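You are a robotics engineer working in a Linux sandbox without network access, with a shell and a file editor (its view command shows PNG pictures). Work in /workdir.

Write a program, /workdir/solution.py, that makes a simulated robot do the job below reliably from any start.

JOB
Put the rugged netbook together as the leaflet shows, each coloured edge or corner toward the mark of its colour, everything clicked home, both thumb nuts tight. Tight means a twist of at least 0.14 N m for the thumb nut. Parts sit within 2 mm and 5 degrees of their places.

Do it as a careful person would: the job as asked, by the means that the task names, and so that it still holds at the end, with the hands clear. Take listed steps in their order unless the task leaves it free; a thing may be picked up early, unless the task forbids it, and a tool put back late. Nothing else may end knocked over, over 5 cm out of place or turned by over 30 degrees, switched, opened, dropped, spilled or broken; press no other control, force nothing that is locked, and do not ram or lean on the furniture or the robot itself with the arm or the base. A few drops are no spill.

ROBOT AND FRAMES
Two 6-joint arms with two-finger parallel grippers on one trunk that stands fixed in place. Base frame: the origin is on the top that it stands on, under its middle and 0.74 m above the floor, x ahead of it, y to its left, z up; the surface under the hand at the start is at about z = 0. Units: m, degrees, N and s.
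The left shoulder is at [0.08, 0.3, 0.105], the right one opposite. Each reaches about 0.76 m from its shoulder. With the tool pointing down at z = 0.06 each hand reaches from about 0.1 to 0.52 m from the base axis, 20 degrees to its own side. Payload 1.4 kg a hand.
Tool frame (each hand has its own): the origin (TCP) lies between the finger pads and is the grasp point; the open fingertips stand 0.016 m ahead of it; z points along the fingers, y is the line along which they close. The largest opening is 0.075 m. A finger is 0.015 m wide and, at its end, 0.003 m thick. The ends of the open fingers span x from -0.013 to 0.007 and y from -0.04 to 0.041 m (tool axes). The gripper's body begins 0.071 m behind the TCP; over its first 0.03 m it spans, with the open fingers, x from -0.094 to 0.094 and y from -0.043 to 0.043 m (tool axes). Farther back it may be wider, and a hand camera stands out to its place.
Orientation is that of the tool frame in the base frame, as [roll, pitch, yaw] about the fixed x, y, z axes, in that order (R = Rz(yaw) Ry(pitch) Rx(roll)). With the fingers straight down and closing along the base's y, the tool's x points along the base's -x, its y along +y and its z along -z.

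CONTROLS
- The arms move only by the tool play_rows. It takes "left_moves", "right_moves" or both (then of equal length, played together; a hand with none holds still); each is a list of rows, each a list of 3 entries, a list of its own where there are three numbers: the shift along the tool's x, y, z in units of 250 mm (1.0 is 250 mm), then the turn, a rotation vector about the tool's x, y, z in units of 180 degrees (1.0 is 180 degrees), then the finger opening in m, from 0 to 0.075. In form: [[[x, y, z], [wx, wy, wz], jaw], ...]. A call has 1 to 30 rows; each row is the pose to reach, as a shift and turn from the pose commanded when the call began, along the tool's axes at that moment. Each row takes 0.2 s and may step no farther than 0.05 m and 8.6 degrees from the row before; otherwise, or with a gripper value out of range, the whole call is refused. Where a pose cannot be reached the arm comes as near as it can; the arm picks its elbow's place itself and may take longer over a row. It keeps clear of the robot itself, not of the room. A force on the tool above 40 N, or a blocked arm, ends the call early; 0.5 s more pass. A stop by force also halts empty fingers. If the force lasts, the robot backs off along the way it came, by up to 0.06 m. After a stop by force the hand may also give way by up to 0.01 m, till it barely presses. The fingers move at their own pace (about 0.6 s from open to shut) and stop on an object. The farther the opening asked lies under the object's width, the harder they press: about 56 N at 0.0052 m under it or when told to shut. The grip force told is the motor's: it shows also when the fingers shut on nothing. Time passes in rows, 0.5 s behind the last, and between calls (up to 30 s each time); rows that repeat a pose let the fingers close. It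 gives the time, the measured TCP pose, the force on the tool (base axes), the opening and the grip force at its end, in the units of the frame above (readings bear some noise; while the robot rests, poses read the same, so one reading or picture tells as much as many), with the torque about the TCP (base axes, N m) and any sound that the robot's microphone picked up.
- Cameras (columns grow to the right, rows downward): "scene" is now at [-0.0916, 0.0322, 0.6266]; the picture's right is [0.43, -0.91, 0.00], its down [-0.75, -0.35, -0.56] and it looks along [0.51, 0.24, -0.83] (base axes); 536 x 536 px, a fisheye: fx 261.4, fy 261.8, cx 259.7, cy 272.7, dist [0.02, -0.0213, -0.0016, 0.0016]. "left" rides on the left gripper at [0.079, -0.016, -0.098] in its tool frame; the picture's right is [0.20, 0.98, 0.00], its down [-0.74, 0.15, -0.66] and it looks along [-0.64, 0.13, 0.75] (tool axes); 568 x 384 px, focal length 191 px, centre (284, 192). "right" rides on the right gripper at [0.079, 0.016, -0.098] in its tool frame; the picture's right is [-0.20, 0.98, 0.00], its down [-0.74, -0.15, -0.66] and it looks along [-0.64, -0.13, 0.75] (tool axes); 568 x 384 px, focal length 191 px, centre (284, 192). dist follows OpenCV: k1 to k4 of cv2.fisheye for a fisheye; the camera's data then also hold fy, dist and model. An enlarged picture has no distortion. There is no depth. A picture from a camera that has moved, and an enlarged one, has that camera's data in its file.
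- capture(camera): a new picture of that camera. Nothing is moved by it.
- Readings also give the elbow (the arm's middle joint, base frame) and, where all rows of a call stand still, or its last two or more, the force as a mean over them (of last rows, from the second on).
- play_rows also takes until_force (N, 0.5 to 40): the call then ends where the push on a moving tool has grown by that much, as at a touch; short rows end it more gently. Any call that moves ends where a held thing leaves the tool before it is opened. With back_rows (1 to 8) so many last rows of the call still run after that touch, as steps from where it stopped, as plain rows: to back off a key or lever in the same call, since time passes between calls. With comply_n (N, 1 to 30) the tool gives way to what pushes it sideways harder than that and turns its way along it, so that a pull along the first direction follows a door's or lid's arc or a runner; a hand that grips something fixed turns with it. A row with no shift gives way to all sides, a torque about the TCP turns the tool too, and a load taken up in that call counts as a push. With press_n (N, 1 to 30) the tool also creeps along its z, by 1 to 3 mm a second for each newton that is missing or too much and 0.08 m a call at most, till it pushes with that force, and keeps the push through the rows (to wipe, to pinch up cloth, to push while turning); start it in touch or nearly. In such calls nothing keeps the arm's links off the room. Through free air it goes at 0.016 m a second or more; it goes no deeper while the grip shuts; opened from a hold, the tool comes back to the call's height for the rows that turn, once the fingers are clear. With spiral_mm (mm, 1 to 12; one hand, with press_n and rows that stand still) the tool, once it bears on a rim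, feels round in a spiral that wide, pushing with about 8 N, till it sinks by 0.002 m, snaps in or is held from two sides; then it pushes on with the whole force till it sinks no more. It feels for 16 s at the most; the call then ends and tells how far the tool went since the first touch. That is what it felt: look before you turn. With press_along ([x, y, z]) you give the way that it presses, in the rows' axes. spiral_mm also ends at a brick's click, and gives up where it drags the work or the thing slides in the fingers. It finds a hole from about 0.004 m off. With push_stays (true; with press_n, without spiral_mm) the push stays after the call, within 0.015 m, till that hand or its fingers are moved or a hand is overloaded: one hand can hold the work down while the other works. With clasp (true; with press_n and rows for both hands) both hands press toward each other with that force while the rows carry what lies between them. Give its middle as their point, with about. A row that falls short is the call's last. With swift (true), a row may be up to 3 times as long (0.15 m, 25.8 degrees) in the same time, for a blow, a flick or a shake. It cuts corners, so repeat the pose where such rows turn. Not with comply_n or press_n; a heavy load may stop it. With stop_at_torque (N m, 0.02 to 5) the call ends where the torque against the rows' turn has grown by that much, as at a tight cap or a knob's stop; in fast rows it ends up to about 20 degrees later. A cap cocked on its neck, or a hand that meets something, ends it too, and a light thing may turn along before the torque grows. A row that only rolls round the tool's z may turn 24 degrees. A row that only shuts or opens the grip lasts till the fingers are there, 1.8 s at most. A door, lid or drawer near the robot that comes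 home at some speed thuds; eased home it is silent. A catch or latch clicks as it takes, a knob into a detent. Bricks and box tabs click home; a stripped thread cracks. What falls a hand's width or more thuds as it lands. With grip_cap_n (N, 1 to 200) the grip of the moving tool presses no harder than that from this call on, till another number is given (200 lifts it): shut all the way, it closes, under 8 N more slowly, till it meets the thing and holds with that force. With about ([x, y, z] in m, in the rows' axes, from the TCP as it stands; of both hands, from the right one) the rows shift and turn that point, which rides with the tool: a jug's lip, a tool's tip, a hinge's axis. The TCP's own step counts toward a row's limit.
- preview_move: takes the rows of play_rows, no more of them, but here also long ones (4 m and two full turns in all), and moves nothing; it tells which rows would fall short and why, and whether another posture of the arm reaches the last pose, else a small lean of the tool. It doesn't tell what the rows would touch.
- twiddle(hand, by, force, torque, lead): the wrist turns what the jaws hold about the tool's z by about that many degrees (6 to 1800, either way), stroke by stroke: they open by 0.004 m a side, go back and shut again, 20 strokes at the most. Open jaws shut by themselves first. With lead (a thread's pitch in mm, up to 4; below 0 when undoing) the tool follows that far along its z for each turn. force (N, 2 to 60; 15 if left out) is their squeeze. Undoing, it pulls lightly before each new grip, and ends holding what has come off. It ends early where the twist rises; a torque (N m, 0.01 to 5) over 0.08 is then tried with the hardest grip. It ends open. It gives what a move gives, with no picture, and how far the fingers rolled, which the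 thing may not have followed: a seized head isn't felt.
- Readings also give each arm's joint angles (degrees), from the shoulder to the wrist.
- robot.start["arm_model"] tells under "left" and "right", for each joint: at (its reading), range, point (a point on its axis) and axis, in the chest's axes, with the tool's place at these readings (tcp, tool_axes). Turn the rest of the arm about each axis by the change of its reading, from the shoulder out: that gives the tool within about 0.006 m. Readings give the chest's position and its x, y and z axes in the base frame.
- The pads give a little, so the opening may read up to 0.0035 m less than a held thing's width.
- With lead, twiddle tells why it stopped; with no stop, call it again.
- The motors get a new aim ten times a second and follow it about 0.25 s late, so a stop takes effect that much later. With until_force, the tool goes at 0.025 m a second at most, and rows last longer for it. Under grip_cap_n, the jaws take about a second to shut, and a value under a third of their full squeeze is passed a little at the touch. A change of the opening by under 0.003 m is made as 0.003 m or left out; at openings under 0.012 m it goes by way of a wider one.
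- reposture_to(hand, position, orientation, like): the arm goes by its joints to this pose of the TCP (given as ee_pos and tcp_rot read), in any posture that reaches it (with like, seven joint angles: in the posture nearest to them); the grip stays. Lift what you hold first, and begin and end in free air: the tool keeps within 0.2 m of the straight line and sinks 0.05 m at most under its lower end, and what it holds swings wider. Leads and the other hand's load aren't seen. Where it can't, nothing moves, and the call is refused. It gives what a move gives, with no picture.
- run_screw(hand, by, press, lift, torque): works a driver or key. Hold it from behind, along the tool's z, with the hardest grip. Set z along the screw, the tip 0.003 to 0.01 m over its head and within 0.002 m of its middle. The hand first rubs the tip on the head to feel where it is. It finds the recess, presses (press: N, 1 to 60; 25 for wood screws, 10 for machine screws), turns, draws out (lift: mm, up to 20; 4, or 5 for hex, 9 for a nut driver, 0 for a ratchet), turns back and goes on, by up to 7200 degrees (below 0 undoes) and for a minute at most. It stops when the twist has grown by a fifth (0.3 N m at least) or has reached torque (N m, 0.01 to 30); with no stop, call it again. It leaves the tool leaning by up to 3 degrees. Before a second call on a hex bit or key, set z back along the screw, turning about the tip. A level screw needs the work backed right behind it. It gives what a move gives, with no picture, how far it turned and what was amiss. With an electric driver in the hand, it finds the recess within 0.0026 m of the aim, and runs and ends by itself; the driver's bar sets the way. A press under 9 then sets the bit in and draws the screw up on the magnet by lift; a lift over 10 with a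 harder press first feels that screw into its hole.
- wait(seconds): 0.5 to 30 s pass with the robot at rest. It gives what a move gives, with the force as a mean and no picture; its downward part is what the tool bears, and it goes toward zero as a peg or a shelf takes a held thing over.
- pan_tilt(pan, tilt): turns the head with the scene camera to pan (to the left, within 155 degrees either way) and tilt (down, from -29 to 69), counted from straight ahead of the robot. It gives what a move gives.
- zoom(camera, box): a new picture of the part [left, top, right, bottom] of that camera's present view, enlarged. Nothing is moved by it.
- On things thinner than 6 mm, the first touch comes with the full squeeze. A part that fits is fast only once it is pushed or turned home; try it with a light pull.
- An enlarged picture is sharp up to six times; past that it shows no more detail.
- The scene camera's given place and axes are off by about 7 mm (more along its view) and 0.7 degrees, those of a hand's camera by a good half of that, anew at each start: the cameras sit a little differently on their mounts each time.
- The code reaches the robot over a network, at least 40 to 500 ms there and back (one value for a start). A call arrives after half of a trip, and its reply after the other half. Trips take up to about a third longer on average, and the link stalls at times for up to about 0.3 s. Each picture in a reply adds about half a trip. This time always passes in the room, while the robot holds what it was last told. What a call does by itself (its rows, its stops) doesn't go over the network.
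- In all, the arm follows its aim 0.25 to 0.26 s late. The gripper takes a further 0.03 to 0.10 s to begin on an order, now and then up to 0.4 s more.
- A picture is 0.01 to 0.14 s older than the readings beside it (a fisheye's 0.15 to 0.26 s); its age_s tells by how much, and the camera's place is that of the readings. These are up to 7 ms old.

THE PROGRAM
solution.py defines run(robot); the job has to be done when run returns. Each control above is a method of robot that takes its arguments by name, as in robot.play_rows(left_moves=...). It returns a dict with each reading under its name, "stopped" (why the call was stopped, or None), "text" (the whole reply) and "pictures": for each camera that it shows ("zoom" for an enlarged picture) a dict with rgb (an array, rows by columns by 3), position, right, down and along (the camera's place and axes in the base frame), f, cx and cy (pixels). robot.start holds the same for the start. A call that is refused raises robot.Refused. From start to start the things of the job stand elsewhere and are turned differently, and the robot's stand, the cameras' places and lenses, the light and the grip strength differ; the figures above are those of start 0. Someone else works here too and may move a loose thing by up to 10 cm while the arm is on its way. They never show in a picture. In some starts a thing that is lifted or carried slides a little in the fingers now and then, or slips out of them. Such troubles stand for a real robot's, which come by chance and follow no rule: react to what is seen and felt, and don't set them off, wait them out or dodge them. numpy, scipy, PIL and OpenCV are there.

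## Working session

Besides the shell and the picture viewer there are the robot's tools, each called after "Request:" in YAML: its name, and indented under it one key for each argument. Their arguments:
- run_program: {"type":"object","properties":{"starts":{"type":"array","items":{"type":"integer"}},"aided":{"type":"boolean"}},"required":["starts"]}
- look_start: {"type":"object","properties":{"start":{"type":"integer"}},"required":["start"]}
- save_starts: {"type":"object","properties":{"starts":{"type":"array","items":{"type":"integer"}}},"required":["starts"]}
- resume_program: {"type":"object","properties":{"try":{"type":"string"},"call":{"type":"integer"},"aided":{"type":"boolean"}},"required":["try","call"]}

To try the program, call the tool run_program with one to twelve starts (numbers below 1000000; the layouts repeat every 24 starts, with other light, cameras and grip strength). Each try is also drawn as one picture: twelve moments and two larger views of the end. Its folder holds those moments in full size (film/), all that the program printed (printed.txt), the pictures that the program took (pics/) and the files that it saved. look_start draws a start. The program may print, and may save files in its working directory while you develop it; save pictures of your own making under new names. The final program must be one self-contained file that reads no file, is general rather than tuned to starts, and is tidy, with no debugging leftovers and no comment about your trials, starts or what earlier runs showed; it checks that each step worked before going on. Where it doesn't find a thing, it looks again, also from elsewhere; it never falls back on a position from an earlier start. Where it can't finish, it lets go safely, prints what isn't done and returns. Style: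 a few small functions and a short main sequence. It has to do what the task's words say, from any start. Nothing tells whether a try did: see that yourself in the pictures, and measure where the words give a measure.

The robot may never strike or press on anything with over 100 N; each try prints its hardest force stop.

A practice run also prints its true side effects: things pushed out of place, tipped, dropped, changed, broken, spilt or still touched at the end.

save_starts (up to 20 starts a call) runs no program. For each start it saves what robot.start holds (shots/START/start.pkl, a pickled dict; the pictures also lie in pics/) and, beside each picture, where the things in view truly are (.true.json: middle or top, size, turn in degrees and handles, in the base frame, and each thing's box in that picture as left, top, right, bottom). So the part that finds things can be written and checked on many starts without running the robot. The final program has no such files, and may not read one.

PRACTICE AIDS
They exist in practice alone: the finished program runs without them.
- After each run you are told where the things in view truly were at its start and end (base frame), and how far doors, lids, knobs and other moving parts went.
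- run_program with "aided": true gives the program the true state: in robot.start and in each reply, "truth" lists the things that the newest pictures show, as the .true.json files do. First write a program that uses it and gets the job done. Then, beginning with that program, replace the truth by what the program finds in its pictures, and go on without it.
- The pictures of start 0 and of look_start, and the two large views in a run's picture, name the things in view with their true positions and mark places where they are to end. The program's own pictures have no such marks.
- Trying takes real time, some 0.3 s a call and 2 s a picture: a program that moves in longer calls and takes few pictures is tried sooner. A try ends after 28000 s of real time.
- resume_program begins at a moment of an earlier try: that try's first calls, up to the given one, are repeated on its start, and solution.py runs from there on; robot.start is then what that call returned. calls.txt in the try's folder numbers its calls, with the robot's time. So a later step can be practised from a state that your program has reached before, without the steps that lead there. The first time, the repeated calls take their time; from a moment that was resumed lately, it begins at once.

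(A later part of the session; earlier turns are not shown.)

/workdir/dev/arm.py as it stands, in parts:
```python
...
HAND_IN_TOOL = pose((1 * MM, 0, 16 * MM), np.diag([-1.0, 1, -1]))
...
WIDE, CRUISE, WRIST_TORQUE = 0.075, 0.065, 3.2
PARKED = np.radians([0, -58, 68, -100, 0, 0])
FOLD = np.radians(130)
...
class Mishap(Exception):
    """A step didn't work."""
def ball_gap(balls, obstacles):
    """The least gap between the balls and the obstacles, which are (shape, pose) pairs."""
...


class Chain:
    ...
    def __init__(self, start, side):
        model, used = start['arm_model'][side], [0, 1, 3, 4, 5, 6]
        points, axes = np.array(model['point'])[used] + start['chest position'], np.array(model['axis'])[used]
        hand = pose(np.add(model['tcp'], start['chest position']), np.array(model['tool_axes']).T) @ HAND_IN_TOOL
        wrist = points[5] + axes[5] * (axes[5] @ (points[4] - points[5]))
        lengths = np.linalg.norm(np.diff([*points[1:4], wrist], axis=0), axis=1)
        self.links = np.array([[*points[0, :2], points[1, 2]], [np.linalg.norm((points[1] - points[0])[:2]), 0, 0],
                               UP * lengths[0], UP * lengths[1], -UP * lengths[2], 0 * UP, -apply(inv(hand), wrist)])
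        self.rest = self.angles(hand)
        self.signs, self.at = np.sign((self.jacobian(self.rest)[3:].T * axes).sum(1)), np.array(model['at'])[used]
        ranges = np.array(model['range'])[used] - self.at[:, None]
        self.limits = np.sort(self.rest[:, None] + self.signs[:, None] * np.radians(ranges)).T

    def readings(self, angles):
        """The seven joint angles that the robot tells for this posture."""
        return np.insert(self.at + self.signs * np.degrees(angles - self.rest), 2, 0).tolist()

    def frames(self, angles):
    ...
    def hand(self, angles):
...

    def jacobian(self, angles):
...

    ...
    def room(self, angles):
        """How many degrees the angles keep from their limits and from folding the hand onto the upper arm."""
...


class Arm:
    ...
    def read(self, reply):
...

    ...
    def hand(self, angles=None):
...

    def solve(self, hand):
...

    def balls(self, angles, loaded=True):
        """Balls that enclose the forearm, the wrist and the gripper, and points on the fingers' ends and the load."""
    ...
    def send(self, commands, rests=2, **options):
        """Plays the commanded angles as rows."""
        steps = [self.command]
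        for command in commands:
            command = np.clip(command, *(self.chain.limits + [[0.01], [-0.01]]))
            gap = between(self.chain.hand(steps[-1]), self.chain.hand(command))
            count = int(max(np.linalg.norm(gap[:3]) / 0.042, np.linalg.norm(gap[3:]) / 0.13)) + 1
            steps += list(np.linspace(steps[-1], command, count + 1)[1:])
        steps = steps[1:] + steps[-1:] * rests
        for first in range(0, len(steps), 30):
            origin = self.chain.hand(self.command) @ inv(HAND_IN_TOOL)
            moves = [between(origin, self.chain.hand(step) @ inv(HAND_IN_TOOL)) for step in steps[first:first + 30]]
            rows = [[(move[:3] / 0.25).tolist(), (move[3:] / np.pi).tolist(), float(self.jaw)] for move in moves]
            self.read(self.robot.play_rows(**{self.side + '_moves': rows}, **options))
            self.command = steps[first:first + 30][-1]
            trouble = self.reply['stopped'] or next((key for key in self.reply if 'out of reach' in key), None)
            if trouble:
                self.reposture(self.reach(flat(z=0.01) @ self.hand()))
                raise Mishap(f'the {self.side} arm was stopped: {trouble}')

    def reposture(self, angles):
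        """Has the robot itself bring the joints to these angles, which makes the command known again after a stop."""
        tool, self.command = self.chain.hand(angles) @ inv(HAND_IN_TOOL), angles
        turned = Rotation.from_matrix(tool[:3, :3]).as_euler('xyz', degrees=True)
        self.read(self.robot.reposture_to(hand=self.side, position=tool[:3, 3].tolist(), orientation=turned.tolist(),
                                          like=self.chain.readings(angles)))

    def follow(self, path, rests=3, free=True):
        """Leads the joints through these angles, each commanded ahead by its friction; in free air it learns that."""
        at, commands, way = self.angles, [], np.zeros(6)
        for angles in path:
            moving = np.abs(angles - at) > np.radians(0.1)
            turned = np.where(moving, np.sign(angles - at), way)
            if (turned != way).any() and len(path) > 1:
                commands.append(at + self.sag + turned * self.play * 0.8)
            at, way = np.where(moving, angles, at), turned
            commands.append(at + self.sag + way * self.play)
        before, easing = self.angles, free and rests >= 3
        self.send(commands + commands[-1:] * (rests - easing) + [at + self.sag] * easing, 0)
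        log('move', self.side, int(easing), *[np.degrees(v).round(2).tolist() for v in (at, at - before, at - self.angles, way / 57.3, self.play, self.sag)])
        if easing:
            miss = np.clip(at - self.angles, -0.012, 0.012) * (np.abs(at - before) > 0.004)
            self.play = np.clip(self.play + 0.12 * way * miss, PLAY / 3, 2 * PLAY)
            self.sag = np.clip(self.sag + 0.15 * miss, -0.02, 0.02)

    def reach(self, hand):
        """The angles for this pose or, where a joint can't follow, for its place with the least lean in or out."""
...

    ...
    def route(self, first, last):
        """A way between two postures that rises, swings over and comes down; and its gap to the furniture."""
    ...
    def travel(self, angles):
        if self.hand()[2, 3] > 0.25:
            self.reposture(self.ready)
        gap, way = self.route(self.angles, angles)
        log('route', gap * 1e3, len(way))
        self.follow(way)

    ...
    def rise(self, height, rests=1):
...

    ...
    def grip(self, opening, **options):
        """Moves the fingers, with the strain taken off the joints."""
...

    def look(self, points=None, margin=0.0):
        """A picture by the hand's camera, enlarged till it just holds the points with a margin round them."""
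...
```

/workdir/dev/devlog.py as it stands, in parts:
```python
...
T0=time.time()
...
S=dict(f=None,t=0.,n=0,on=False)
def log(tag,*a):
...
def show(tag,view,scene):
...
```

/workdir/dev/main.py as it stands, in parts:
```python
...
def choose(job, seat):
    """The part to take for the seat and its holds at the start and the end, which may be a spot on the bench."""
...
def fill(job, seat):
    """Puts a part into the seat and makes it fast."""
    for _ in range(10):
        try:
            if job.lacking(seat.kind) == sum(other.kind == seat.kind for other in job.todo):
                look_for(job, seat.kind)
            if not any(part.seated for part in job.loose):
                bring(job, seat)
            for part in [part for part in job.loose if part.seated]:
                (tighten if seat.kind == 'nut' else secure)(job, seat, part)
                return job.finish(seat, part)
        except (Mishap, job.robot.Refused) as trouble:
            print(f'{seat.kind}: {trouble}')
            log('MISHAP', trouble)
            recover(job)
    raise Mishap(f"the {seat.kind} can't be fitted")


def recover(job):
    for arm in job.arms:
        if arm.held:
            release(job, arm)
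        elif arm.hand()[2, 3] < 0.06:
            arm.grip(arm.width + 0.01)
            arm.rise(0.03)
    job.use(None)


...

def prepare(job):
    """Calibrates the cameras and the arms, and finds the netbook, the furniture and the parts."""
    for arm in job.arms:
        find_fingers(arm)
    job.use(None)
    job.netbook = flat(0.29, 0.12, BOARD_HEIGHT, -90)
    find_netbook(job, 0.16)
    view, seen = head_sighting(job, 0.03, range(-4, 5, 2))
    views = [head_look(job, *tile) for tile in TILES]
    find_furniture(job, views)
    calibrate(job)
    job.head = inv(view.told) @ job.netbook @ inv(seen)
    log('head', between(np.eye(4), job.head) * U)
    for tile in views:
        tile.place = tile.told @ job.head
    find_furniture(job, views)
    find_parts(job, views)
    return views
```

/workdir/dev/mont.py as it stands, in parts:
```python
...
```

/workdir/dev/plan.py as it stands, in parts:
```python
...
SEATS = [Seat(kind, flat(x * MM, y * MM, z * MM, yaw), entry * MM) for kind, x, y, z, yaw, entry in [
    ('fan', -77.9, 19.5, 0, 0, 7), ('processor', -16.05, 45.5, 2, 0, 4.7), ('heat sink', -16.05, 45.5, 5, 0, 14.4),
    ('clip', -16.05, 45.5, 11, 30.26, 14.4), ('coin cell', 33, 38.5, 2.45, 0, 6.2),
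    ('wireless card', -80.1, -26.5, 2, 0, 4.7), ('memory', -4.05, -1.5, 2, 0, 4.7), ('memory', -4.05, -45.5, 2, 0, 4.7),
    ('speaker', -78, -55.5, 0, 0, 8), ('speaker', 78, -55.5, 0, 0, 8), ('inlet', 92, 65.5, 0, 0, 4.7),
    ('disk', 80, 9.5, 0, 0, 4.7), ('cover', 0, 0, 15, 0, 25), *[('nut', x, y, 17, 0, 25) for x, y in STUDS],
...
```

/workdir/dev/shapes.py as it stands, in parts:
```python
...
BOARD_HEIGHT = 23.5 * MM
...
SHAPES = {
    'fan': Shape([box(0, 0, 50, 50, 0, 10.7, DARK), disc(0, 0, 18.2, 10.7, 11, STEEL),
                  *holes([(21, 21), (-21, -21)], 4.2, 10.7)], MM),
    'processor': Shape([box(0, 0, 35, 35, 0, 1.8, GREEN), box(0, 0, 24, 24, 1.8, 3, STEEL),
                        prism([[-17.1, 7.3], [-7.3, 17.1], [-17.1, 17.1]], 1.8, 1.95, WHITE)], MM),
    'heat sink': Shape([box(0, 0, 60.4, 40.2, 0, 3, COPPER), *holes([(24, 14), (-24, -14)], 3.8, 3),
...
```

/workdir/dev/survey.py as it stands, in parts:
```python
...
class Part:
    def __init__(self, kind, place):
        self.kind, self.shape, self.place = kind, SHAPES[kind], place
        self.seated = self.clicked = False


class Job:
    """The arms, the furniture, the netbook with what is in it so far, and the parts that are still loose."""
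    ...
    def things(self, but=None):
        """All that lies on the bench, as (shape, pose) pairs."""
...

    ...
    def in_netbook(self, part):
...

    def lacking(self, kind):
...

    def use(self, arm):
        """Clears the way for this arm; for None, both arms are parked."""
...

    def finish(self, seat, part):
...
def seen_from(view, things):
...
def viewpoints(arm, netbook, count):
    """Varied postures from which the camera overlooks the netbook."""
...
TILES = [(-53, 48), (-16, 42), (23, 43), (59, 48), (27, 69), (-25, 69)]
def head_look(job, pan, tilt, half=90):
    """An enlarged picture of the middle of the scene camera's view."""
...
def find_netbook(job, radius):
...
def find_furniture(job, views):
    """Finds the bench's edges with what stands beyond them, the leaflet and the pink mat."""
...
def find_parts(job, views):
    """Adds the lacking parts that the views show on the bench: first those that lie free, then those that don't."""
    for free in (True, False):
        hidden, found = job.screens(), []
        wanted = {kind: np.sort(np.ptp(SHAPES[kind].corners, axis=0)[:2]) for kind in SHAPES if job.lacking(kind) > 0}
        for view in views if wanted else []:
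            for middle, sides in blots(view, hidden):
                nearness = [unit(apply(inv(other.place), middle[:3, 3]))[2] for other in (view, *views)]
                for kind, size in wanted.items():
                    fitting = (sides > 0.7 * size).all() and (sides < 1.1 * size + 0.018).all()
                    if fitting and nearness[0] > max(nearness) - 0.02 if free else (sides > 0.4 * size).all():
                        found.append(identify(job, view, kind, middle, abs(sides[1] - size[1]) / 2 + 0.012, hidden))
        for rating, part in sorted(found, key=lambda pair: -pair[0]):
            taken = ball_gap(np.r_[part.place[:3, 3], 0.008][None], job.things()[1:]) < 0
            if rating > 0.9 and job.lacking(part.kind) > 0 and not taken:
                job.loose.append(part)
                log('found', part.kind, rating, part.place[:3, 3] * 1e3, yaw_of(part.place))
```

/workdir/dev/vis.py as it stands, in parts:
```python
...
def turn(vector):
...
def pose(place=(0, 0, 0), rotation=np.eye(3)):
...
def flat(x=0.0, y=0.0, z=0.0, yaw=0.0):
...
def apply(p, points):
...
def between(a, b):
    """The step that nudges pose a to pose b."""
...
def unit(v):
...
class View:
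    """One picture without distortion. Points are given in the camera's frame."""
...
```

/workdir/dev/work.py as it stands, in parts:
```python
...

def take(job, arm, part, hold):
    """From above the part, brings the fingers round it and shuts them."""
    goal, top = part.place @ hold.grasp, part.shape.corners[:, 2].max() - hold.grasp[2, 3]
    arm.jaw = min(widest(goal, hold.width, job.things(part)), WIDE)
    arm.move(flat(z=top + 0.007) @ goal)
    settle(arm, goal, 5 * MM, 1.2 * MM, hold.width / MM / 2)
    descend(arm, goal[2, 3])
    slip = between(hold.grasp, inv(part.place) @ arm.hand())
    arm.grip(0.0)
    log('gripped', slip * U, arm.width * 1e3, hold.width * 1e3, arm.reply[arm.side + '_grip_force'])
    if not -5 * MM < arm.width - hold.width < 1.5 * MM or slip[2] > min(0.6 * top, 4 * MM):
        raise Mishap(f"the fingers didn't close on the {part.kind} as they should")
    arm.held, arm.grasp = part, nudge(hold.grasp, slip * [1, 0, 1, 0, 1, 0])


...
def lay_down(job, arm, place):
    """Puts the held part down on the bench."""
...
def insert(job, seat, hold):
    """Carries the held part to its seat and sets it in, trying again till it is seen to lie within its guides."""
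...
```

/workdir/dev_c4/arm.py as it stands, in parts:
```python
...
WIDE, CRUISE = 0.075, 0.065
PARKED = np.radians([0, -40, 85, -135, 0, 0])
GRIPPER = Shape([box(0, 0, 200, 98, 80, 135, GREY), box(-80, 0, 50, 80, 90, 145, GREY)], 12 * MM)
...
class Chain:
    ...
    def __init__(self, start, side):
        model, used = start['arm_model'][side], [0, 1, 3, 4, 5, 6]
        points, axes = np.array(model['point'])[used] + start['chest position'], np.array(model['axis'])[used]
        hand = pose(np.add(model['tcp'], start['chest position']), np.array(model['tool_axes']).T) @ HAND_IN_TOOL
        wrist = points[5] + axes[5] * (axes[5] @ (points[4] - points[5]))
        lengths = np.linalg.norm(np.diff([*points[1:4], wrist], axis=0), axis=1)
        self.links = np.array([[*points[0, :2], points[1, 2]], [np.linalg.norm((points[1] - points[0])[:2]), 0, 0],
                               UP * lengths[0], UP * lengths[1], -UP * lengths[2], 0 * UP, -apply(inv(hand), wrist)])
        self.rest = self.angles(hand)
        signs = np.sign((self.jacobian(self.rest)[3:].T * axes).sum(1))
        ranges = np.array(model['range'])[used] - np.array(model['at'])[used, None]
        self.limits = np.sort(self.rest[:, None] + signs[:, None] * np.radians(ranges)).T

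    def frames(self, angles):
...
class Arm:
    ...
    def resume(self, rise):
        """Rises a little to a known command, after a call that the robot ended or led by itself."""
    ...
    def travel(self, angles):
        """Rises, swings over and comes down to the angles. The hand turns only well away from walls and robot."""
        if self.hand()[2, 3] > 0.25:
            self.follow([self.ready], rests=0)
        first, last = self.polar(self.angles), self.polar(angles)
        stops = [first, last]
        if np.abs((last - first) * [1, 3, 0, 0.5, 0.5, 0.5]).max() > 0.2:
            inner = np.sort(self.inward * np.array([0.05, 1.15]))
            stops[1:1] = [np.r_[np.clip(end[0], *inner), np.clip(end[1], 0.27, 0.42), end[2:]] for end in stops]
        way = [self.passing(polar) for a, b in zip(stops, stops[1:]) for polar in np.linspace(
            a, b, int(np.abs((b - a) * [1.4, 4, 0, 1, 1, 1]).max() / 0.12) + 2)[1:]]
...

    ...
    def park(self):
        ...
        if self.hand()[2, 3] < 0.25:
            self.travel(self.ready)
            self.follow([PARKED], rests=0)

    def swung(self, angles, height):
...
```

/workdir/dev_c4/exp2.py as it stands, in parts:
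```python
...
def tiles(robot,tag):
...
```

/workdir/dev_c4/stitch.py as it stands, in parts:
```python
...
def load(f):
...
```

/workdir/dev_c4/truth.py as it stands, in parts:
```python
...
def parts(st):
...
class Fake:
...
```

Request:
run_program:
  starts: [8,1,0,18]

```text
start 8: the program crashed; ended at 6 s after 4 calls; force stops 0; side effects: none; picture: runs/020_start8/film.png
truly, at the start (base frame, m): processor middle [0.214, -0.066, 0.014], turned -6.0 degrees; blower fan middle [0.484, 0.28, 0.006], turned -77.0 degrees; copper heat sink middle [0.363, -0.122, 0.008], turned 106.0 degrees; slim disk middle [0.481, 0.175, 0.005], turned 2.0 degrees; speaker middle [0.517, 0.071, 0.006], turned 85.0 degrees; speaker middle [0.465, 0.031, 0.006], turned -61.0 degrees; service cover middle [0.216, 0.498, 0.006], turned 174.0 degrees; spring clip middle [0.209, -0.252, 0.014], turned -36.0 degrees; blue memory board middle [0.279, -0.093, 0.014], turned -96.0 degrees; blue memory board middle [0.268, -0.198, 0.014], turned -96.0 degrees; wireless card middle [0.207, -0.136, 0.014], turned -96.0 degrees; coin cell middle [0.2, -0.195, 0.014], turned -96.0 degrees; thumb nut middle [0.6, -0.26, 0.005], turned 16.0 degrees; thumb nut middle [0.319, -0.334, 0.005], turned -107.0 degrees; netbook battery middle [0.435, 0.45, 0.01], turned -94.0 degrees; rubber foot middle [0.31, 0.345, 0.007], turned 93.0 degrees
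truly, at the end (base frame, m): processor middle [0.214, -0.066, 0.014], turned -6.0 degrees; blower fan middle [0.484, 0.28, 0.006], turned -77.0 degrees; copper heat sink middle [0.363, -0.122, 0.008], turned 106.0 degrees; slim disk middle [0.481, 0.175, 0.005], turned 2.0 degrees; speaker middle [0.517, 0.071, 0.006], turned 85.0 degrees; speaker middle [0.465, 0.031, 0.006], turned -61.0 degrees; service cover middle [0.216, 0.498, 0.006], turned 174.0 degrees; spring clip middle [0.209, -0.252, 0.014], turned -36.0 degrees; blue memory board middle [0.279, -0.093, 0.014], turned -96.0 degrees; blue memory board middle [0.268, -0.198, 0.014], turned -96.0 degrees; wireless card middle [0.207, -0.136, 0.014], turned -96.0 degrees; coin cell middle [0.2, -0.195, 0.014], turned -96.0 degrees; thumb nut middle [0.6, -0.26, 0.005], turned 16.0 degrees; thumb nut middle [0.319, -0.334, 0.005], turned -107.0 degrees; netbook battery middle [0.435, 0.45, 0.01], turned -94.0 degrees; rubber foot middle [0.31, 0.345, 0.007], turned 93.0 degrees
/workdir/dev/survey.py:40: UserWarning: Gimbal lock detected. Setting third angle to zero since it is not possible to uniquely determine all angles.
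  other.park()
Traceback (most recent call last):
  File "solution.py", line 8, in run
    views=prepare(job); log('PREPARED',time.time()-t,[(k,job.lacking(k)) for k in SHAPES if job.lacking(k)])
  File "/workdir/dev/main.py", line 102, in prepare
    job.use(None)
    ~~~~~~~^^^^^^
  File "/workdir/dev/survey.py", line 40, in use
    other.park()
    ~~~~~~~~~~^^
  File "/workdir/dev/arm.py", line 232, in park
    self.reposture(PARKED)
    ~~~~~~~~~~~~~~^^^^^^^^
  File "/workdir/dev/arm.py", line 149, in reposture
    self.read(self.robot.reposture_to(hand=self.side, position=tool[:3, 3].tolist(), orientation=turned.tolist(),
              ~~~~~~~~~~~~~~~~~~~~~~~^^^^^^^^^^^^^^^^^^^^^^^^^^^^^^^^^^^^^^^^^^^^^^^^^^^^^^^^^^^^^^^^^^^^^^^^^^^^
Refused: it found no way there; nothing moved

start 1: the program crashed; ended at 8 s after 4 calls; force stops 0; side effects: none; picture: runs/020_start1/film.png
truly, at the start (base frame, m): processor middle [0.231, -0.007, 0.014], turned -2.0 degrees; blower fan middle [0.438, 0.353, 0.006], turned -165.0 degrees; copper heat sink middle [0.461, -0.166, 0.005], turned -173.0 degrees; slim disk middle [0.445, 0.236, 0.005], turned -1.0 degrees; charging inlet middle [0.415, 0.134, 0.006], turned 32.0 degrees; speaker middle [0.494, -0.053, 0.006], turned -147.0 degrees; speaker middle [0.439, 0.075, 0.006], turned 102.0 degrees; service cover middle [0.096, 0.549, 0.006], turned -132.0 degrees; spring clip middle [0.24, -0.193, 0.014], turned -32.0 degrees; blue memory board middle [0.297, -0.03, 0.014], turned -92.0 degrees; blue memory board middle [0.294, -0.135, 0.014], turned -92.0 degrees; wireless card middle [0.229, -0.077, 0.014], turned -92.0 degrees; coin cell middle [0.227, -0.137, 0.014], turned -92.0 degrees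; thumb nut middle [0.215, -0.322, 0.005], turned -86.0 degrees; thumb nut middle [0.299, -0.301, 0.005], turned 121.0 degrees; netbook battery middle [0.384, 0.547, 0.01], turned -90.0 degrees
truly, at the end (base frame, m): processor middle [0.231, -0.007, 0.014], turned -2.0 degrees; blower fan middle [0.438, 0.353, 0.006], turned -165.0 degrees; copper heat sink middle [0.461, -0.166, 0.005], turned -173.0 degrees; slim disk middle [0.445, 0.236, 0.005], turned -1.0 degrees; charging inlet middle [0.415, 0.134, 0.006], turned 32.0 degrees; speaker middle [0.494, -0.053, 0.006], turned -147.0 degrees; speaker middle [0.439, 0.075, 0.006], turned 102.0 degrees; service cover middle [0.096, 0.549, 0.006], turned -132.0 degrees; spring clip middle [0.24, -0.193, 0.014], turned -32.0 degrees; blue memory board middle [0.297, -0.03, 0.014], turned -92.0 degrees; blue memory board middle [0.294, -0.135, 0.014], turned -92.0 degrees; wireless card middle [0.229, -0.077, 0.014], turned -92.0 degrees; coin cell middle [0.227, -0.137, 0.014], turned -92.0 degrees; thumb nut middle [0.215, -0.322, 0.005], turned -86.0 degrees; thumb nut middle [0.299, -0.301, 0.005], turned 121.0 degrees; netbook battery middle [0.384, 0.547, 0.01], turned -90.0 degrees
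/workdir/dev/survey.py:40: UserWarning: Gimbal lock detected. Setting third angle to zero since it is not possible to uniquely determine all angles.
  other.park()
Traceback (most recent call last):
  File "solution.py", line 8, in run
    views=prepare(job); log('PREPARED',time.time()-t,[(k,job.lacking(k)) for k in SHAPES if job.lacking(k)])
  File "/workdir/dev/main.py", line 102, in prepare
    job.use(None)
    ~~~~~~~^^^^^^
  File "/workdir/dev/survey.py", line 40, in use
    other.park()
    ~~~~~~~~~~^^
  File "/workdir/dev/arm.py", line 232, in park
    self.reposture(PARKED)
    ~~~~~~~~~~~~~~^^^^^^^^
  File "/workdir/dev/arm.py", line 149, in reposture
    self.read(self.robot.reposture_to(hand=self.side, position=tool[:3, 3].tolist(), orientation=turned.tolist(),
              ~~~~~~~~~~~~~~~~~~~~~~~^^^^^^^^^^^^^^^^^^^^^^^^^^^^^^^^^^^^^^^^^^^^^^^^^^^^^^^^^^^^^^^^^^^^^^^^^^^^
Refused: it found no way there; nothing moved

start 0: the program crashed; ended at 7 s after 4 calls; force stops 0; side effects: none; picture: runs/020_start0/film.png
truly, at the start (base frame, m): processor middle [0.176, -0.091, 0.014], turned 7.0 degrees; blower fan middle [0.487, 0.285, 0.006], turned 106.0 degrees; copper heat sink middle [0.374, -0.286, 0.009], turned 82.0 degrees; slim disk middle [0.499, 0.421, 0.005], turned 0.0 degrees; charging inlet middle [0.479, -0.025, 0.006], turned -136.0 degrees; speaker middle [0.139, 0.057, 0.006], turned -3.0 degrees; speaker middle [0.468, 0.171, 0.006], turned 124.0 degrees; service cover middle [0.15, 0.533, 0.006], turned -101.0 degrees; spring clip middle [0.215, -0.272, 0.014], turned -23.0 degrees; blue memory board middle [0.245, -0.102, 0.014], turned -83.0 degrees; blue memory board middle [0.258, -0.206, 0.014],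 turned -83.0 degrees; wireless card middle [0.185, -0.16, 0.014], turned -83.0 degrees; coin cell middle [0.193, -0.22, 0.014], turned -83.0 degrees; netbook battery middle [0.416, 0.479, 0.01], turned -90.0 degrees; rubber foot middle [0.32, 0.336, 0.007], turned -8.0 degrees; rubber foot middle [0.66, 0.398, 0.007], turned -59.0 degrees
truly, at the end (base frame, m): processor middle [0.176, -0.091, 0.014], turned 7.0 degrees; blower fan middle [0.487, 0.285, 0.006], turned 106.0 degrees; copper heat sink middle [0.374, -0.286, 0.009], turned 82.0 degrees; slim disk middle [0.499, 0.421, 0.005], turned 0.0 degrees; charging inlet middle [0.479, -0.025, 0.006], turned -136.0 degrees; speaker middle [0.139, 0.057, 0.006], turned -3.0 degrees; speaker middle [0.468, 0.171, 0.006], turned 124.0 degrees; service cover middle [0.15, 0.533, 0.006], turned -101.0 degrees; spring clip middle [0.215, -0.272, 0.014], turned -23.0 degrees; blue memory board middle [0.245, -0.102, 0.014], turned -83.0 degrees; blue memory board middle [0.258, -0.206, 0.014], turned -83.0 degrees; wireless card middle [0.185, -0.16, 0.014], turned -83.0 degrees; coin cell middle [0.193, -0.22, 0.014], turned -83.0 degrees; netbook battery middle [0.416, 0.479, 0.01], turned -90.0 degrees; rubber foot middle [0.32, 0.336, 0.007], turned -8.0 degrees; rubber foot middle [0.66, 0.398, 0.007], turned -59.0 degrees
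/workdir/dev/survey.py:40: UserWarning: Gimbal lock detected. Setting third angle to zero since it is not possible to uniquely determine all angles.
  other.park()
Traceback (most recent call last):
  File "solution.py", line 8, in run
    views=prepare(job); log('PREPARED',time.time()-t,[(k,job.lacking(k)) for k in SHAPES if job.lacking(k)])
  File "/workdir/dev/main.py", line 102, in prepare
    job.use(None)
    ~~~~~~~^^^^^^
  File "/workdir/dev/survey.py", line 40, in use
    other.park()
    ~~~~~~~~~~^^
  File "/workdir/dev/arm.py", line 232, in park
    self.reposture(PARKED)
    ~~~~~~~~~~~~~~^^^^^^^^
  File "/workdir/dev/arm.py", line 149, in reposture
    self.read(self.robot.reposture_to(hand=self.side, position=tool[:3, 3].tolist(), orientation=turned.tolist(),
              ~~~~~~~~~~~~~~~~~~~~~~~^^^^^^^^^^^^^^^^^^^^^^^^^^^^^^^^^^^^^^^^^^^^^^^^^^^^^^^^^^^^^^^^^^^^^^^^^^^^
Refused: it found no way there; nothing moved

start 18: the program crashed; ended at 9 s after 4 calls; force stops 0; side effects: none; picture: runs/020_start18/film.png
truly, at the start (base frame, m): processor middle [0.232, -0.052, 0.014], turned -3.0 degrees; copper heat sink middle [0.492, -0.225, 0.003], turned -138.0 degrees; slim disk middle [0.475, 0.11, 0.005], turned -12.0 degrees; speaker middle [0.463, -0.049, 0.006], turned -119.0 degrees; speaker middle [0.487, 0.329, 0.006], turned 179.0 degrees; service cover middle [0.21, 0.517, 0.006], turned 76.0 degrees; spring clip middle [0.236, -0.237, 0.014], turned -34.0 degrees; blue memory board middle [0.298, -0.076, 0.014], turned -93.0 degrees; blue memory board middle [0.292, -0.181, 0.014], turned -93.0 degrees; wireless card middle [0.228, -0.122, 0.014], turned -93.0 degrees; coin cell middle [0.225, -0.182, 0.014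], turned -93.0 degrees; thumb nut middle [0.318, -0.317, 0.005], turned 77.0 degrees; thumb nut middle [0.226, -0.327, 0.005], turned -11.0 degrees; netbook battery middle [0.411, 0.432, 0.01], turned -91.0 degrees; rubber foot middle [0.451, 0.292, 0.007], turned -58.0 degrees; rubber foot middle [0.359, 0.571, 0.007], turned 113.0 degrees
truly, at the end (base frame, m): processor middle [0.232, -0.052, 0.014], turned -3.0 degrees; blower fan middle [0.619, 0.457, 0.006], turned 37.0 degrees; copper heat sink middle [0.492, -0.225, 0.003], turned -138.0 degrees; slim disk middle [0.475, 0.11, 0.005], turned -12.0 degrees; speaker middle [0.463, -0.049, 0.006], turned -119.0 degrees; speaker middle [0.487, 0.329, 0.006], turned 179.0 degrees; service cover middle [0.21, 0.517, 0.006], turned 76.0 degrees; spring clip middle [0.236, -0.237, 0.014], turned -34.0 degrees; blue memory board middle [0.298, -0.076, 0.014], turned -93.0 degrees; blue memory board middle [0.292, -0.181, 0.014], turned -93.0 degrees; wireless card middle [0.228, -0.122, 0.014], turned -93.0 degrees; coin cell middle [0.225, -0.182, 0.014], turned -93.0 degrees; thumb nut middle [0.318, -0.317, 0.005], turned 77.0 degrees; thumb nut middle [0.226, -0.327, 0.005], turned -11.0 degrees; netbook battery middle [0.411, 0.432, 0.01], turned -91.0 degrees; rubber foot middle [0.451, 0.292, 0.007], turned -58.0 degrees
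/workdir/dev/survey.py:40: UserWarning: Gimbal lock detected. Setting third angle to zero since it is not possible to uniquely determine all angles.
  other.park()
Traceback (most recent call last):
  File "solution.py", line 8, in run
    views=prepare(job); log('PREPARED',time.time()-t,[(k,job.lacking(k)) for k in SHAPES if job.lacking(k)])
  File "/workdir/dev/main.py", line 102, in prepare
    job.use(None)
    ~~~~~~~^^^^^^
  File "/workdir/dev/survey.py", line 40, in use
    other.park()
    ~~~~~~~~~~^^
  File "/workdir/dev/arm.py", line 232, in park
    self.reposture(PARKED)
    ~~~~~~~~~~~~~~^^^^^^^^
  File "/workdir/dev/arm.py", line 149, in reposture
    self.read(self.robot.reposture_to(hand=self.side, position=tool[:3, 3].tolist(), orientation=turned.tolist(),
              ~~~~~~~~~~~~~~~~~~~~~~~^^^^^^^^^^^^^^^^^^^^^^^^^^^^^^^^^^^^^^^^^^^^^^^^^^^^^^^^^^^^^^^^^^^^^^^^^^^^
Refused: it found no way there; nothing moved
```

```bash
cd /workdir && ls runs/019_start18/pics/*left*.png | head -8; python dev/mont.py $(ls runs/019_start18/pics/*left*.png | sed -n 2,5p) -s 0.8
```

```text
runs/019_start18/pics/000_left.png
runs/019_start18/pics/044_left.png
runs/019_start18/pics/047_left.png
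runs/019_start18/pics/050_left.png
runs/019_start18/pics/053_left.png
runs/019_start18/pics/116_left.png
```

View /workdir/tmp/m0.png

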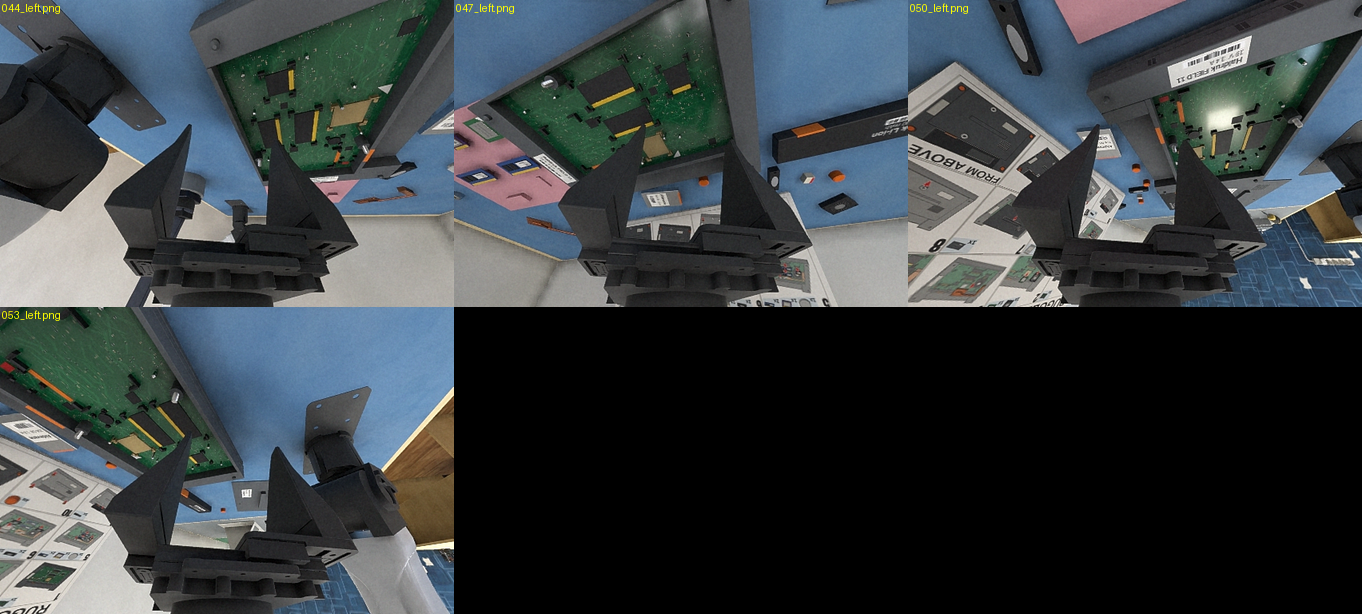

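```bash
cd /workdir/dev && python - <<'E'
s=open('arm.py').read()
s=s.replace("PARKED = np.radians([0, -58, 68, -100, 0, 0])","PARKED = np.radians([0, -40, 85, -135, 0, 0])")
s=s.replace("            self.reposture(self.ready)\n","            self.follow([self.ready], rests=0)\n").replace("            self.reposture(PARKED)\n","            self.follow([PARKED], rests=0)\n")
s=s.replace('''        self.signs, self.at = np.sign((self.jacobian(self.rest)[3:].T * axes).sum(1)), np.array(model['at'])[used]
        ranges = np.array(model['range'])[used] - self.at[:, None]
        self.limits = np.sort(self.rest[:, None] + self.signs[:, None] * np.radians(ranges)).T

    def readings(self, angles):
        """The seven joint angles that the robot tells for this posture."""
        return np.insert(self.at + self.signs * np.degrees(angles - self.rest), 2, 0).tolist()
''','''        signs = np.sign((self.jacobian(self.rest)[3:].T * axes).sum(1))
        ranges = np.array(model['range'])[used] - np.array(model['at'])[used, None]
        self.limits = np.sort(self.rest[:, None] + signs[:, None] * np.radians(ranges)).T
''')
old=s[s.index("    def reposture(self"):s.index("    def follow(self")]
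new='''    def resume(self):
        """Rises a little to a known command, after a call that the robot ended by itself."""
        self.command = self.reach(flat(z=0.01) @ self.hand())
        tool = self.chain.hand(self.command) @ inv(HAND_IN_TOOL)
        turned = Rotation.from_matrix(tool[:3, :3]).as_euler('xyz', degrees=True)
        self.read(self.robot.reposture_to(hand=self.side, position=tool[:3, 3].tolist(), orientation=turned.tolist()))

'''
s=s.replace(old,new).replace("                self.reposture(self.reach(flat(z=0.01) @ self.hand()))\n","                self.resume()\n")
open('arm.py','w').write(s)

s=open('survey.py').read()
s=s.replace("rating > 0.9 and","rating > 1.08 and")
s=s.replace("        self.seated = self.clicked = False","        self.home, self.seated, self.clicked = place, False, False")
s+='''

def outlook(arm, target):
    """The posture that gives the hand's camera the best sight of a point on the bench, or None."""
    hands = [arm.base @ flat(yaw=bearing) @ flat(distance, 0, 0.11, twist) @ pose(rotation=turn([0, np.radians(lean), 0]))
             for bearing, distance, twist, lean in product(range(-84, 85, 12), (0.22, 0.29, 0.36), range(-90, 91, 30),
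                                                           (0, -15, -30))]
    seen = np.array([apply(inv(hand @ arm.mount), target) for hand in hands])
    for k in np.argsort(np.linalg.norm(unit(seen) - [0, -0.3, 0.95], axis=1) + 2 * np.abs(seen[:, 2] - 0.25))[:300]:
        angles, eye = arm.solve(hands[k]), (hands[k] @ arm.mount)[:3, 3]
        sight = np.c_[np.linspace(eye, target + 0.01 * UP, 30), np.zeros(30)]
        if arm.chain.room(angles) > 3 and ball_gap(np.r_[arm.balls(angles), sight], arm.furniture) > 5 * MM:
            if arm.route(arm.ready, angles)[0] > 5 * MM:
                return angles


def sweep(job):
    """Goes over the bench with the hands' cameras while parts are lacking, beginning where the head sees least."""
    targets = [(0.14, 0.56), *apply(job.furniture[2][1], [[0.1, 0.28, 0], [0.1, -0.28, 0]])[:, :2], (0.14, -0.4),
               (0.4, 0.56), (0.22, 0.36), (0.46, 0.25), (0.46, 0), (0.5, -0.3), (0.28, -0.18), (0.14, 0.05)]
    for x, y in targets:
        if any(job.lacking(kind) > 0 for kind in SHAPES):
            arm, target = job.arms[int(y < 0)], np.array([x, y, 0])
            arm.jaw, arm.drift = WIDE, np.eye(4)
            if (angles := outlook(arm, target)) is not None:
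                job.use(arm).travel(angles)
                view = arm.look([target], 0.18)
                find_parts(job, [view])
                log('sweep', x, y, [kind for kind in SHAPES if job.lacking(kind)])
                show('sweep', view, seen_from(view, job.things()[2:]))
'''
open('survey.py','w').write(s)

s=open('work.py').read()
s=s.replace("    take(job, arm, part, hold)\n","    part.home = part.place\n    take(job, arm, part, hold)\n")
open('work.py','w').write(s)

s=open('main.py').read()
old=s[s.index("def recover("):]
new='''def let_go(job):
    """Puts back what a hand still holds, frees the fingers and parks the arms."""
    for arm in job.arms:
        if arm.held:
            arm.rise(0.02, rests=5)
        if arm.held and arm.width > 4 * MM:
            lay_down(job, arm, arm.held.home)
        elif arm.held:
            job.loose.remove(arm.held)
            arm.held = None
        elif arm.hand()[2, 3] < CRUISE:
            arm.grip(arm.width + 0.008, grip_cap_n=200)
            arm.rise(0.03)
    job.use(None)


def recover(job):
    """Clears the hands after a mishap, and looks whether the netbook has been moved."""
    let_go(job)
    before = job.netbook
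    find_netbook(job, 0.12)
    log('netbook', between(before, job.netbook) * U)
    if np.abs(between(before, job.netbook) * [1, 1, 1, 0, 0, 0.15]).max() < 5 * MM:
        job.netbook = before


def look_for(job, kind):
    """Surveys the bench anew."""
    job.use(None)
    find_parts(job, [head_look(job, *tile) for tile in TILES])
    sweep(job)
    if not any(part.kind == kind for part in job.loose):
        raise Mishap(f'no {kind} is seen')


'''+s[s.index("def prepare("):]
s=s.replace(old,new).replace("    find_parts(job, views)\n    return views","    find_parts(job, views)\n    sweep(job)\n    return views")
s=s.replace("            if job.lacking(seat.kind) == sum(other.kind == seat.kind for other in job.todo):","            if not any(part.kind == seat.kind for part in job.loose):")
open('main.py','w').write(s)
E
cat > exp7.py <<'E'
import sys; sys.path.insert(0,'/workdir/dev')
import main
from main import *
import devlog,os,pickle,truth,traceback,time
def work(robot):
    st=int(os.getcwd().split('start')[-1]); job=Job(robot); t=time.time()
    views=prepare(job); log('PREPARED',[(k,job.lacking(k)) for k in SHAPES if job.lacking(k)])
    pickle.dump([(v.rgb.astype(np.uint8),v.f,v.centre,v.told,v.place) for v in views],open('views.pkl','wb'))
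    n=[0]; keep=main.recover
    def rec(job):
        keep(job); n[0]+=1
        if n[0]>1: raise Mishap('stop')
    main.recover=rec
    for seat in {8:SEATS[:4]+SEATS[15:16],1:SEATS[4:8],0:SEATS[8:12]+SEATS[16:18],18:SEATS[12:14]}[st]:
        n[0]=0
        try: fill(job,seat)
        except Mishap as e: log('GAVE UP',e); job.loose=[p for p in job.loose if not p.seated]
    job.use(None); log('END')
def run(robot):
    devlog.S['on']=True
    try: work(robot)
    except Exception: log('CRASH',traceback.format_exc())
E
cp exp7.py ../solution.py; python - <<'E'
import sys; sys.path.insert(0,'/workdir/dev')
from truth import *
from main import *
import time
job=Job(Fake(0)); run='../runs/018_start0'
V=[View(t) for t in pickle.load(open(run+'/tiles.pkl','rb'))]
for v in V: v.place,v.blind=v.told,[]
job.netbook=pickle.load(open('/workdir/tmp/nets.pkl','rb'))[0]; job.netbook[2,3]=BOARD_HEIGHT
t=time.time(); find_furniture(job,V); print('furn',time.time()-t)
for x,y in [(0.14, 0.56), *apply(job.furniture[2][1], [[0.1, 0.28, 0], [0.1, -0.28, 0]])[:, :2], (0.14, -0.4),(0.4, 0.56), (0.22, 0.36), (0.46, 0.25), (0.46, 0), (0.5, -0.3), (0.28, -0.18), (0.14, 0.05)]:
    A=job.arms[int(y<0)]; t=time.time(); q=outlook(A,np.array([x,y,0])); print(x,y,None if q is None else (np.degrees(q).round(),apply(inv(A.hand(q)@A.mount),[x,y,0])),'%.1f'%(time.time()-t))
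t=time.time(); viewpoints(job.arms[0],job.netbook,4); print('vp',time.time()-t)
job.loose=[Part(k,P) for k,P in parts(0)]
for seat in SEATS[:16]:
    t=time.time()
    try: a,b,p=choose(job,seat); print(seat.kind,a.arm.side,'%.1f %.1f %.1fs'%(a.strain,b.strain,time.time()-t),job.in_netbook(Part(p.kind,b.hand)),end=' | '); job.finish(seat,p)
    except Mishap as e: print(e,end=' | ')
E
```

```text
furn 0.10862040519714355
0.14 0.56 (array([  72.,  -16.,  104., -102.,   -0.,   -0.]), array([ 0.  , -0.08,  0.24])) 0.2
0.628 0.4252814371257485 (array([  12.,   -0.,   93., -123.,   -0.,   -0.]), array([-0.02, -0.05,  0.38])) 0.1
0.628 -0.13471856287425152 (array([  12.,   -0.,   94., -123.,    0.,    0.]), array([ 0.07, -0.05,  0.38])) 0.1
0.14 -0.4 (array([-23., -11.,  99., -88., -15., -91.]), array([-0.1 , -0.06,  0.26])) 0.2
0.4 0.56 (array([  56.,   11.,   80., -103.,  -28.,  -65.]), array([ 0.01, -0.08,  0.27])) 0.2
0.22 0.36 (array([ 24., -10., 100., -90.,   0.,  78.]), array([ 0.05, -0.06,  0.24])) 0.2
0.46 0.25 (array([ -12.,   15.,   73., -101.,    8.,   29.]), array([ 0.01, -0.07,  0.24])) 0.1
0.46 0 (array([ -36.,   -0.,   93., -123.,   -0.,   -0.]), array([-0.02, -0.08,  0.3 ])) 0.1
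0.5 -0.3 (array([  -0.,   -0.,   94., -123.,    0.,    0.]), array([ 0.  , -0.09,  0.25])) 0.1
0.28 -0.18 (array([ 33.,  -6.,  96., -90.,   0.,  51.]), array([-0.01, -0.06,  0.24])) 0.1
0.14 0.05 (array([-59., -14., 102., -95., -13., -60.]), array([-0.  , -0.07,  0.25])) 0.1
vp 0.3580949306488037
fan left 1.5 2.4 0.5s True | processor left 1.1 2.2 0.5s True | heat sink right 3.6 5.8 0.3s True | clip right 2.4 5.6 0.4s True | coin cell right 2.3 4.8 1.4s True | wireless card left 2.5 2.6 0.5s True | memory left 1.3 2.3 1.1s True | memory right 1.9 4.0 0.3s True | speaker left 1.1 2.0 1.2s True | speaker left 1.5 1.4 0.6s True | inlet left 3.9 4.3 0.2s True | disk left 1.3 1.7 0.2s True | cover left 1.6 2.2 0.2s True | no way is found to bring the nut to its seat | no way is found to bring the nut to its seat | battery left 1.1 2.5 0.4s True | 
```

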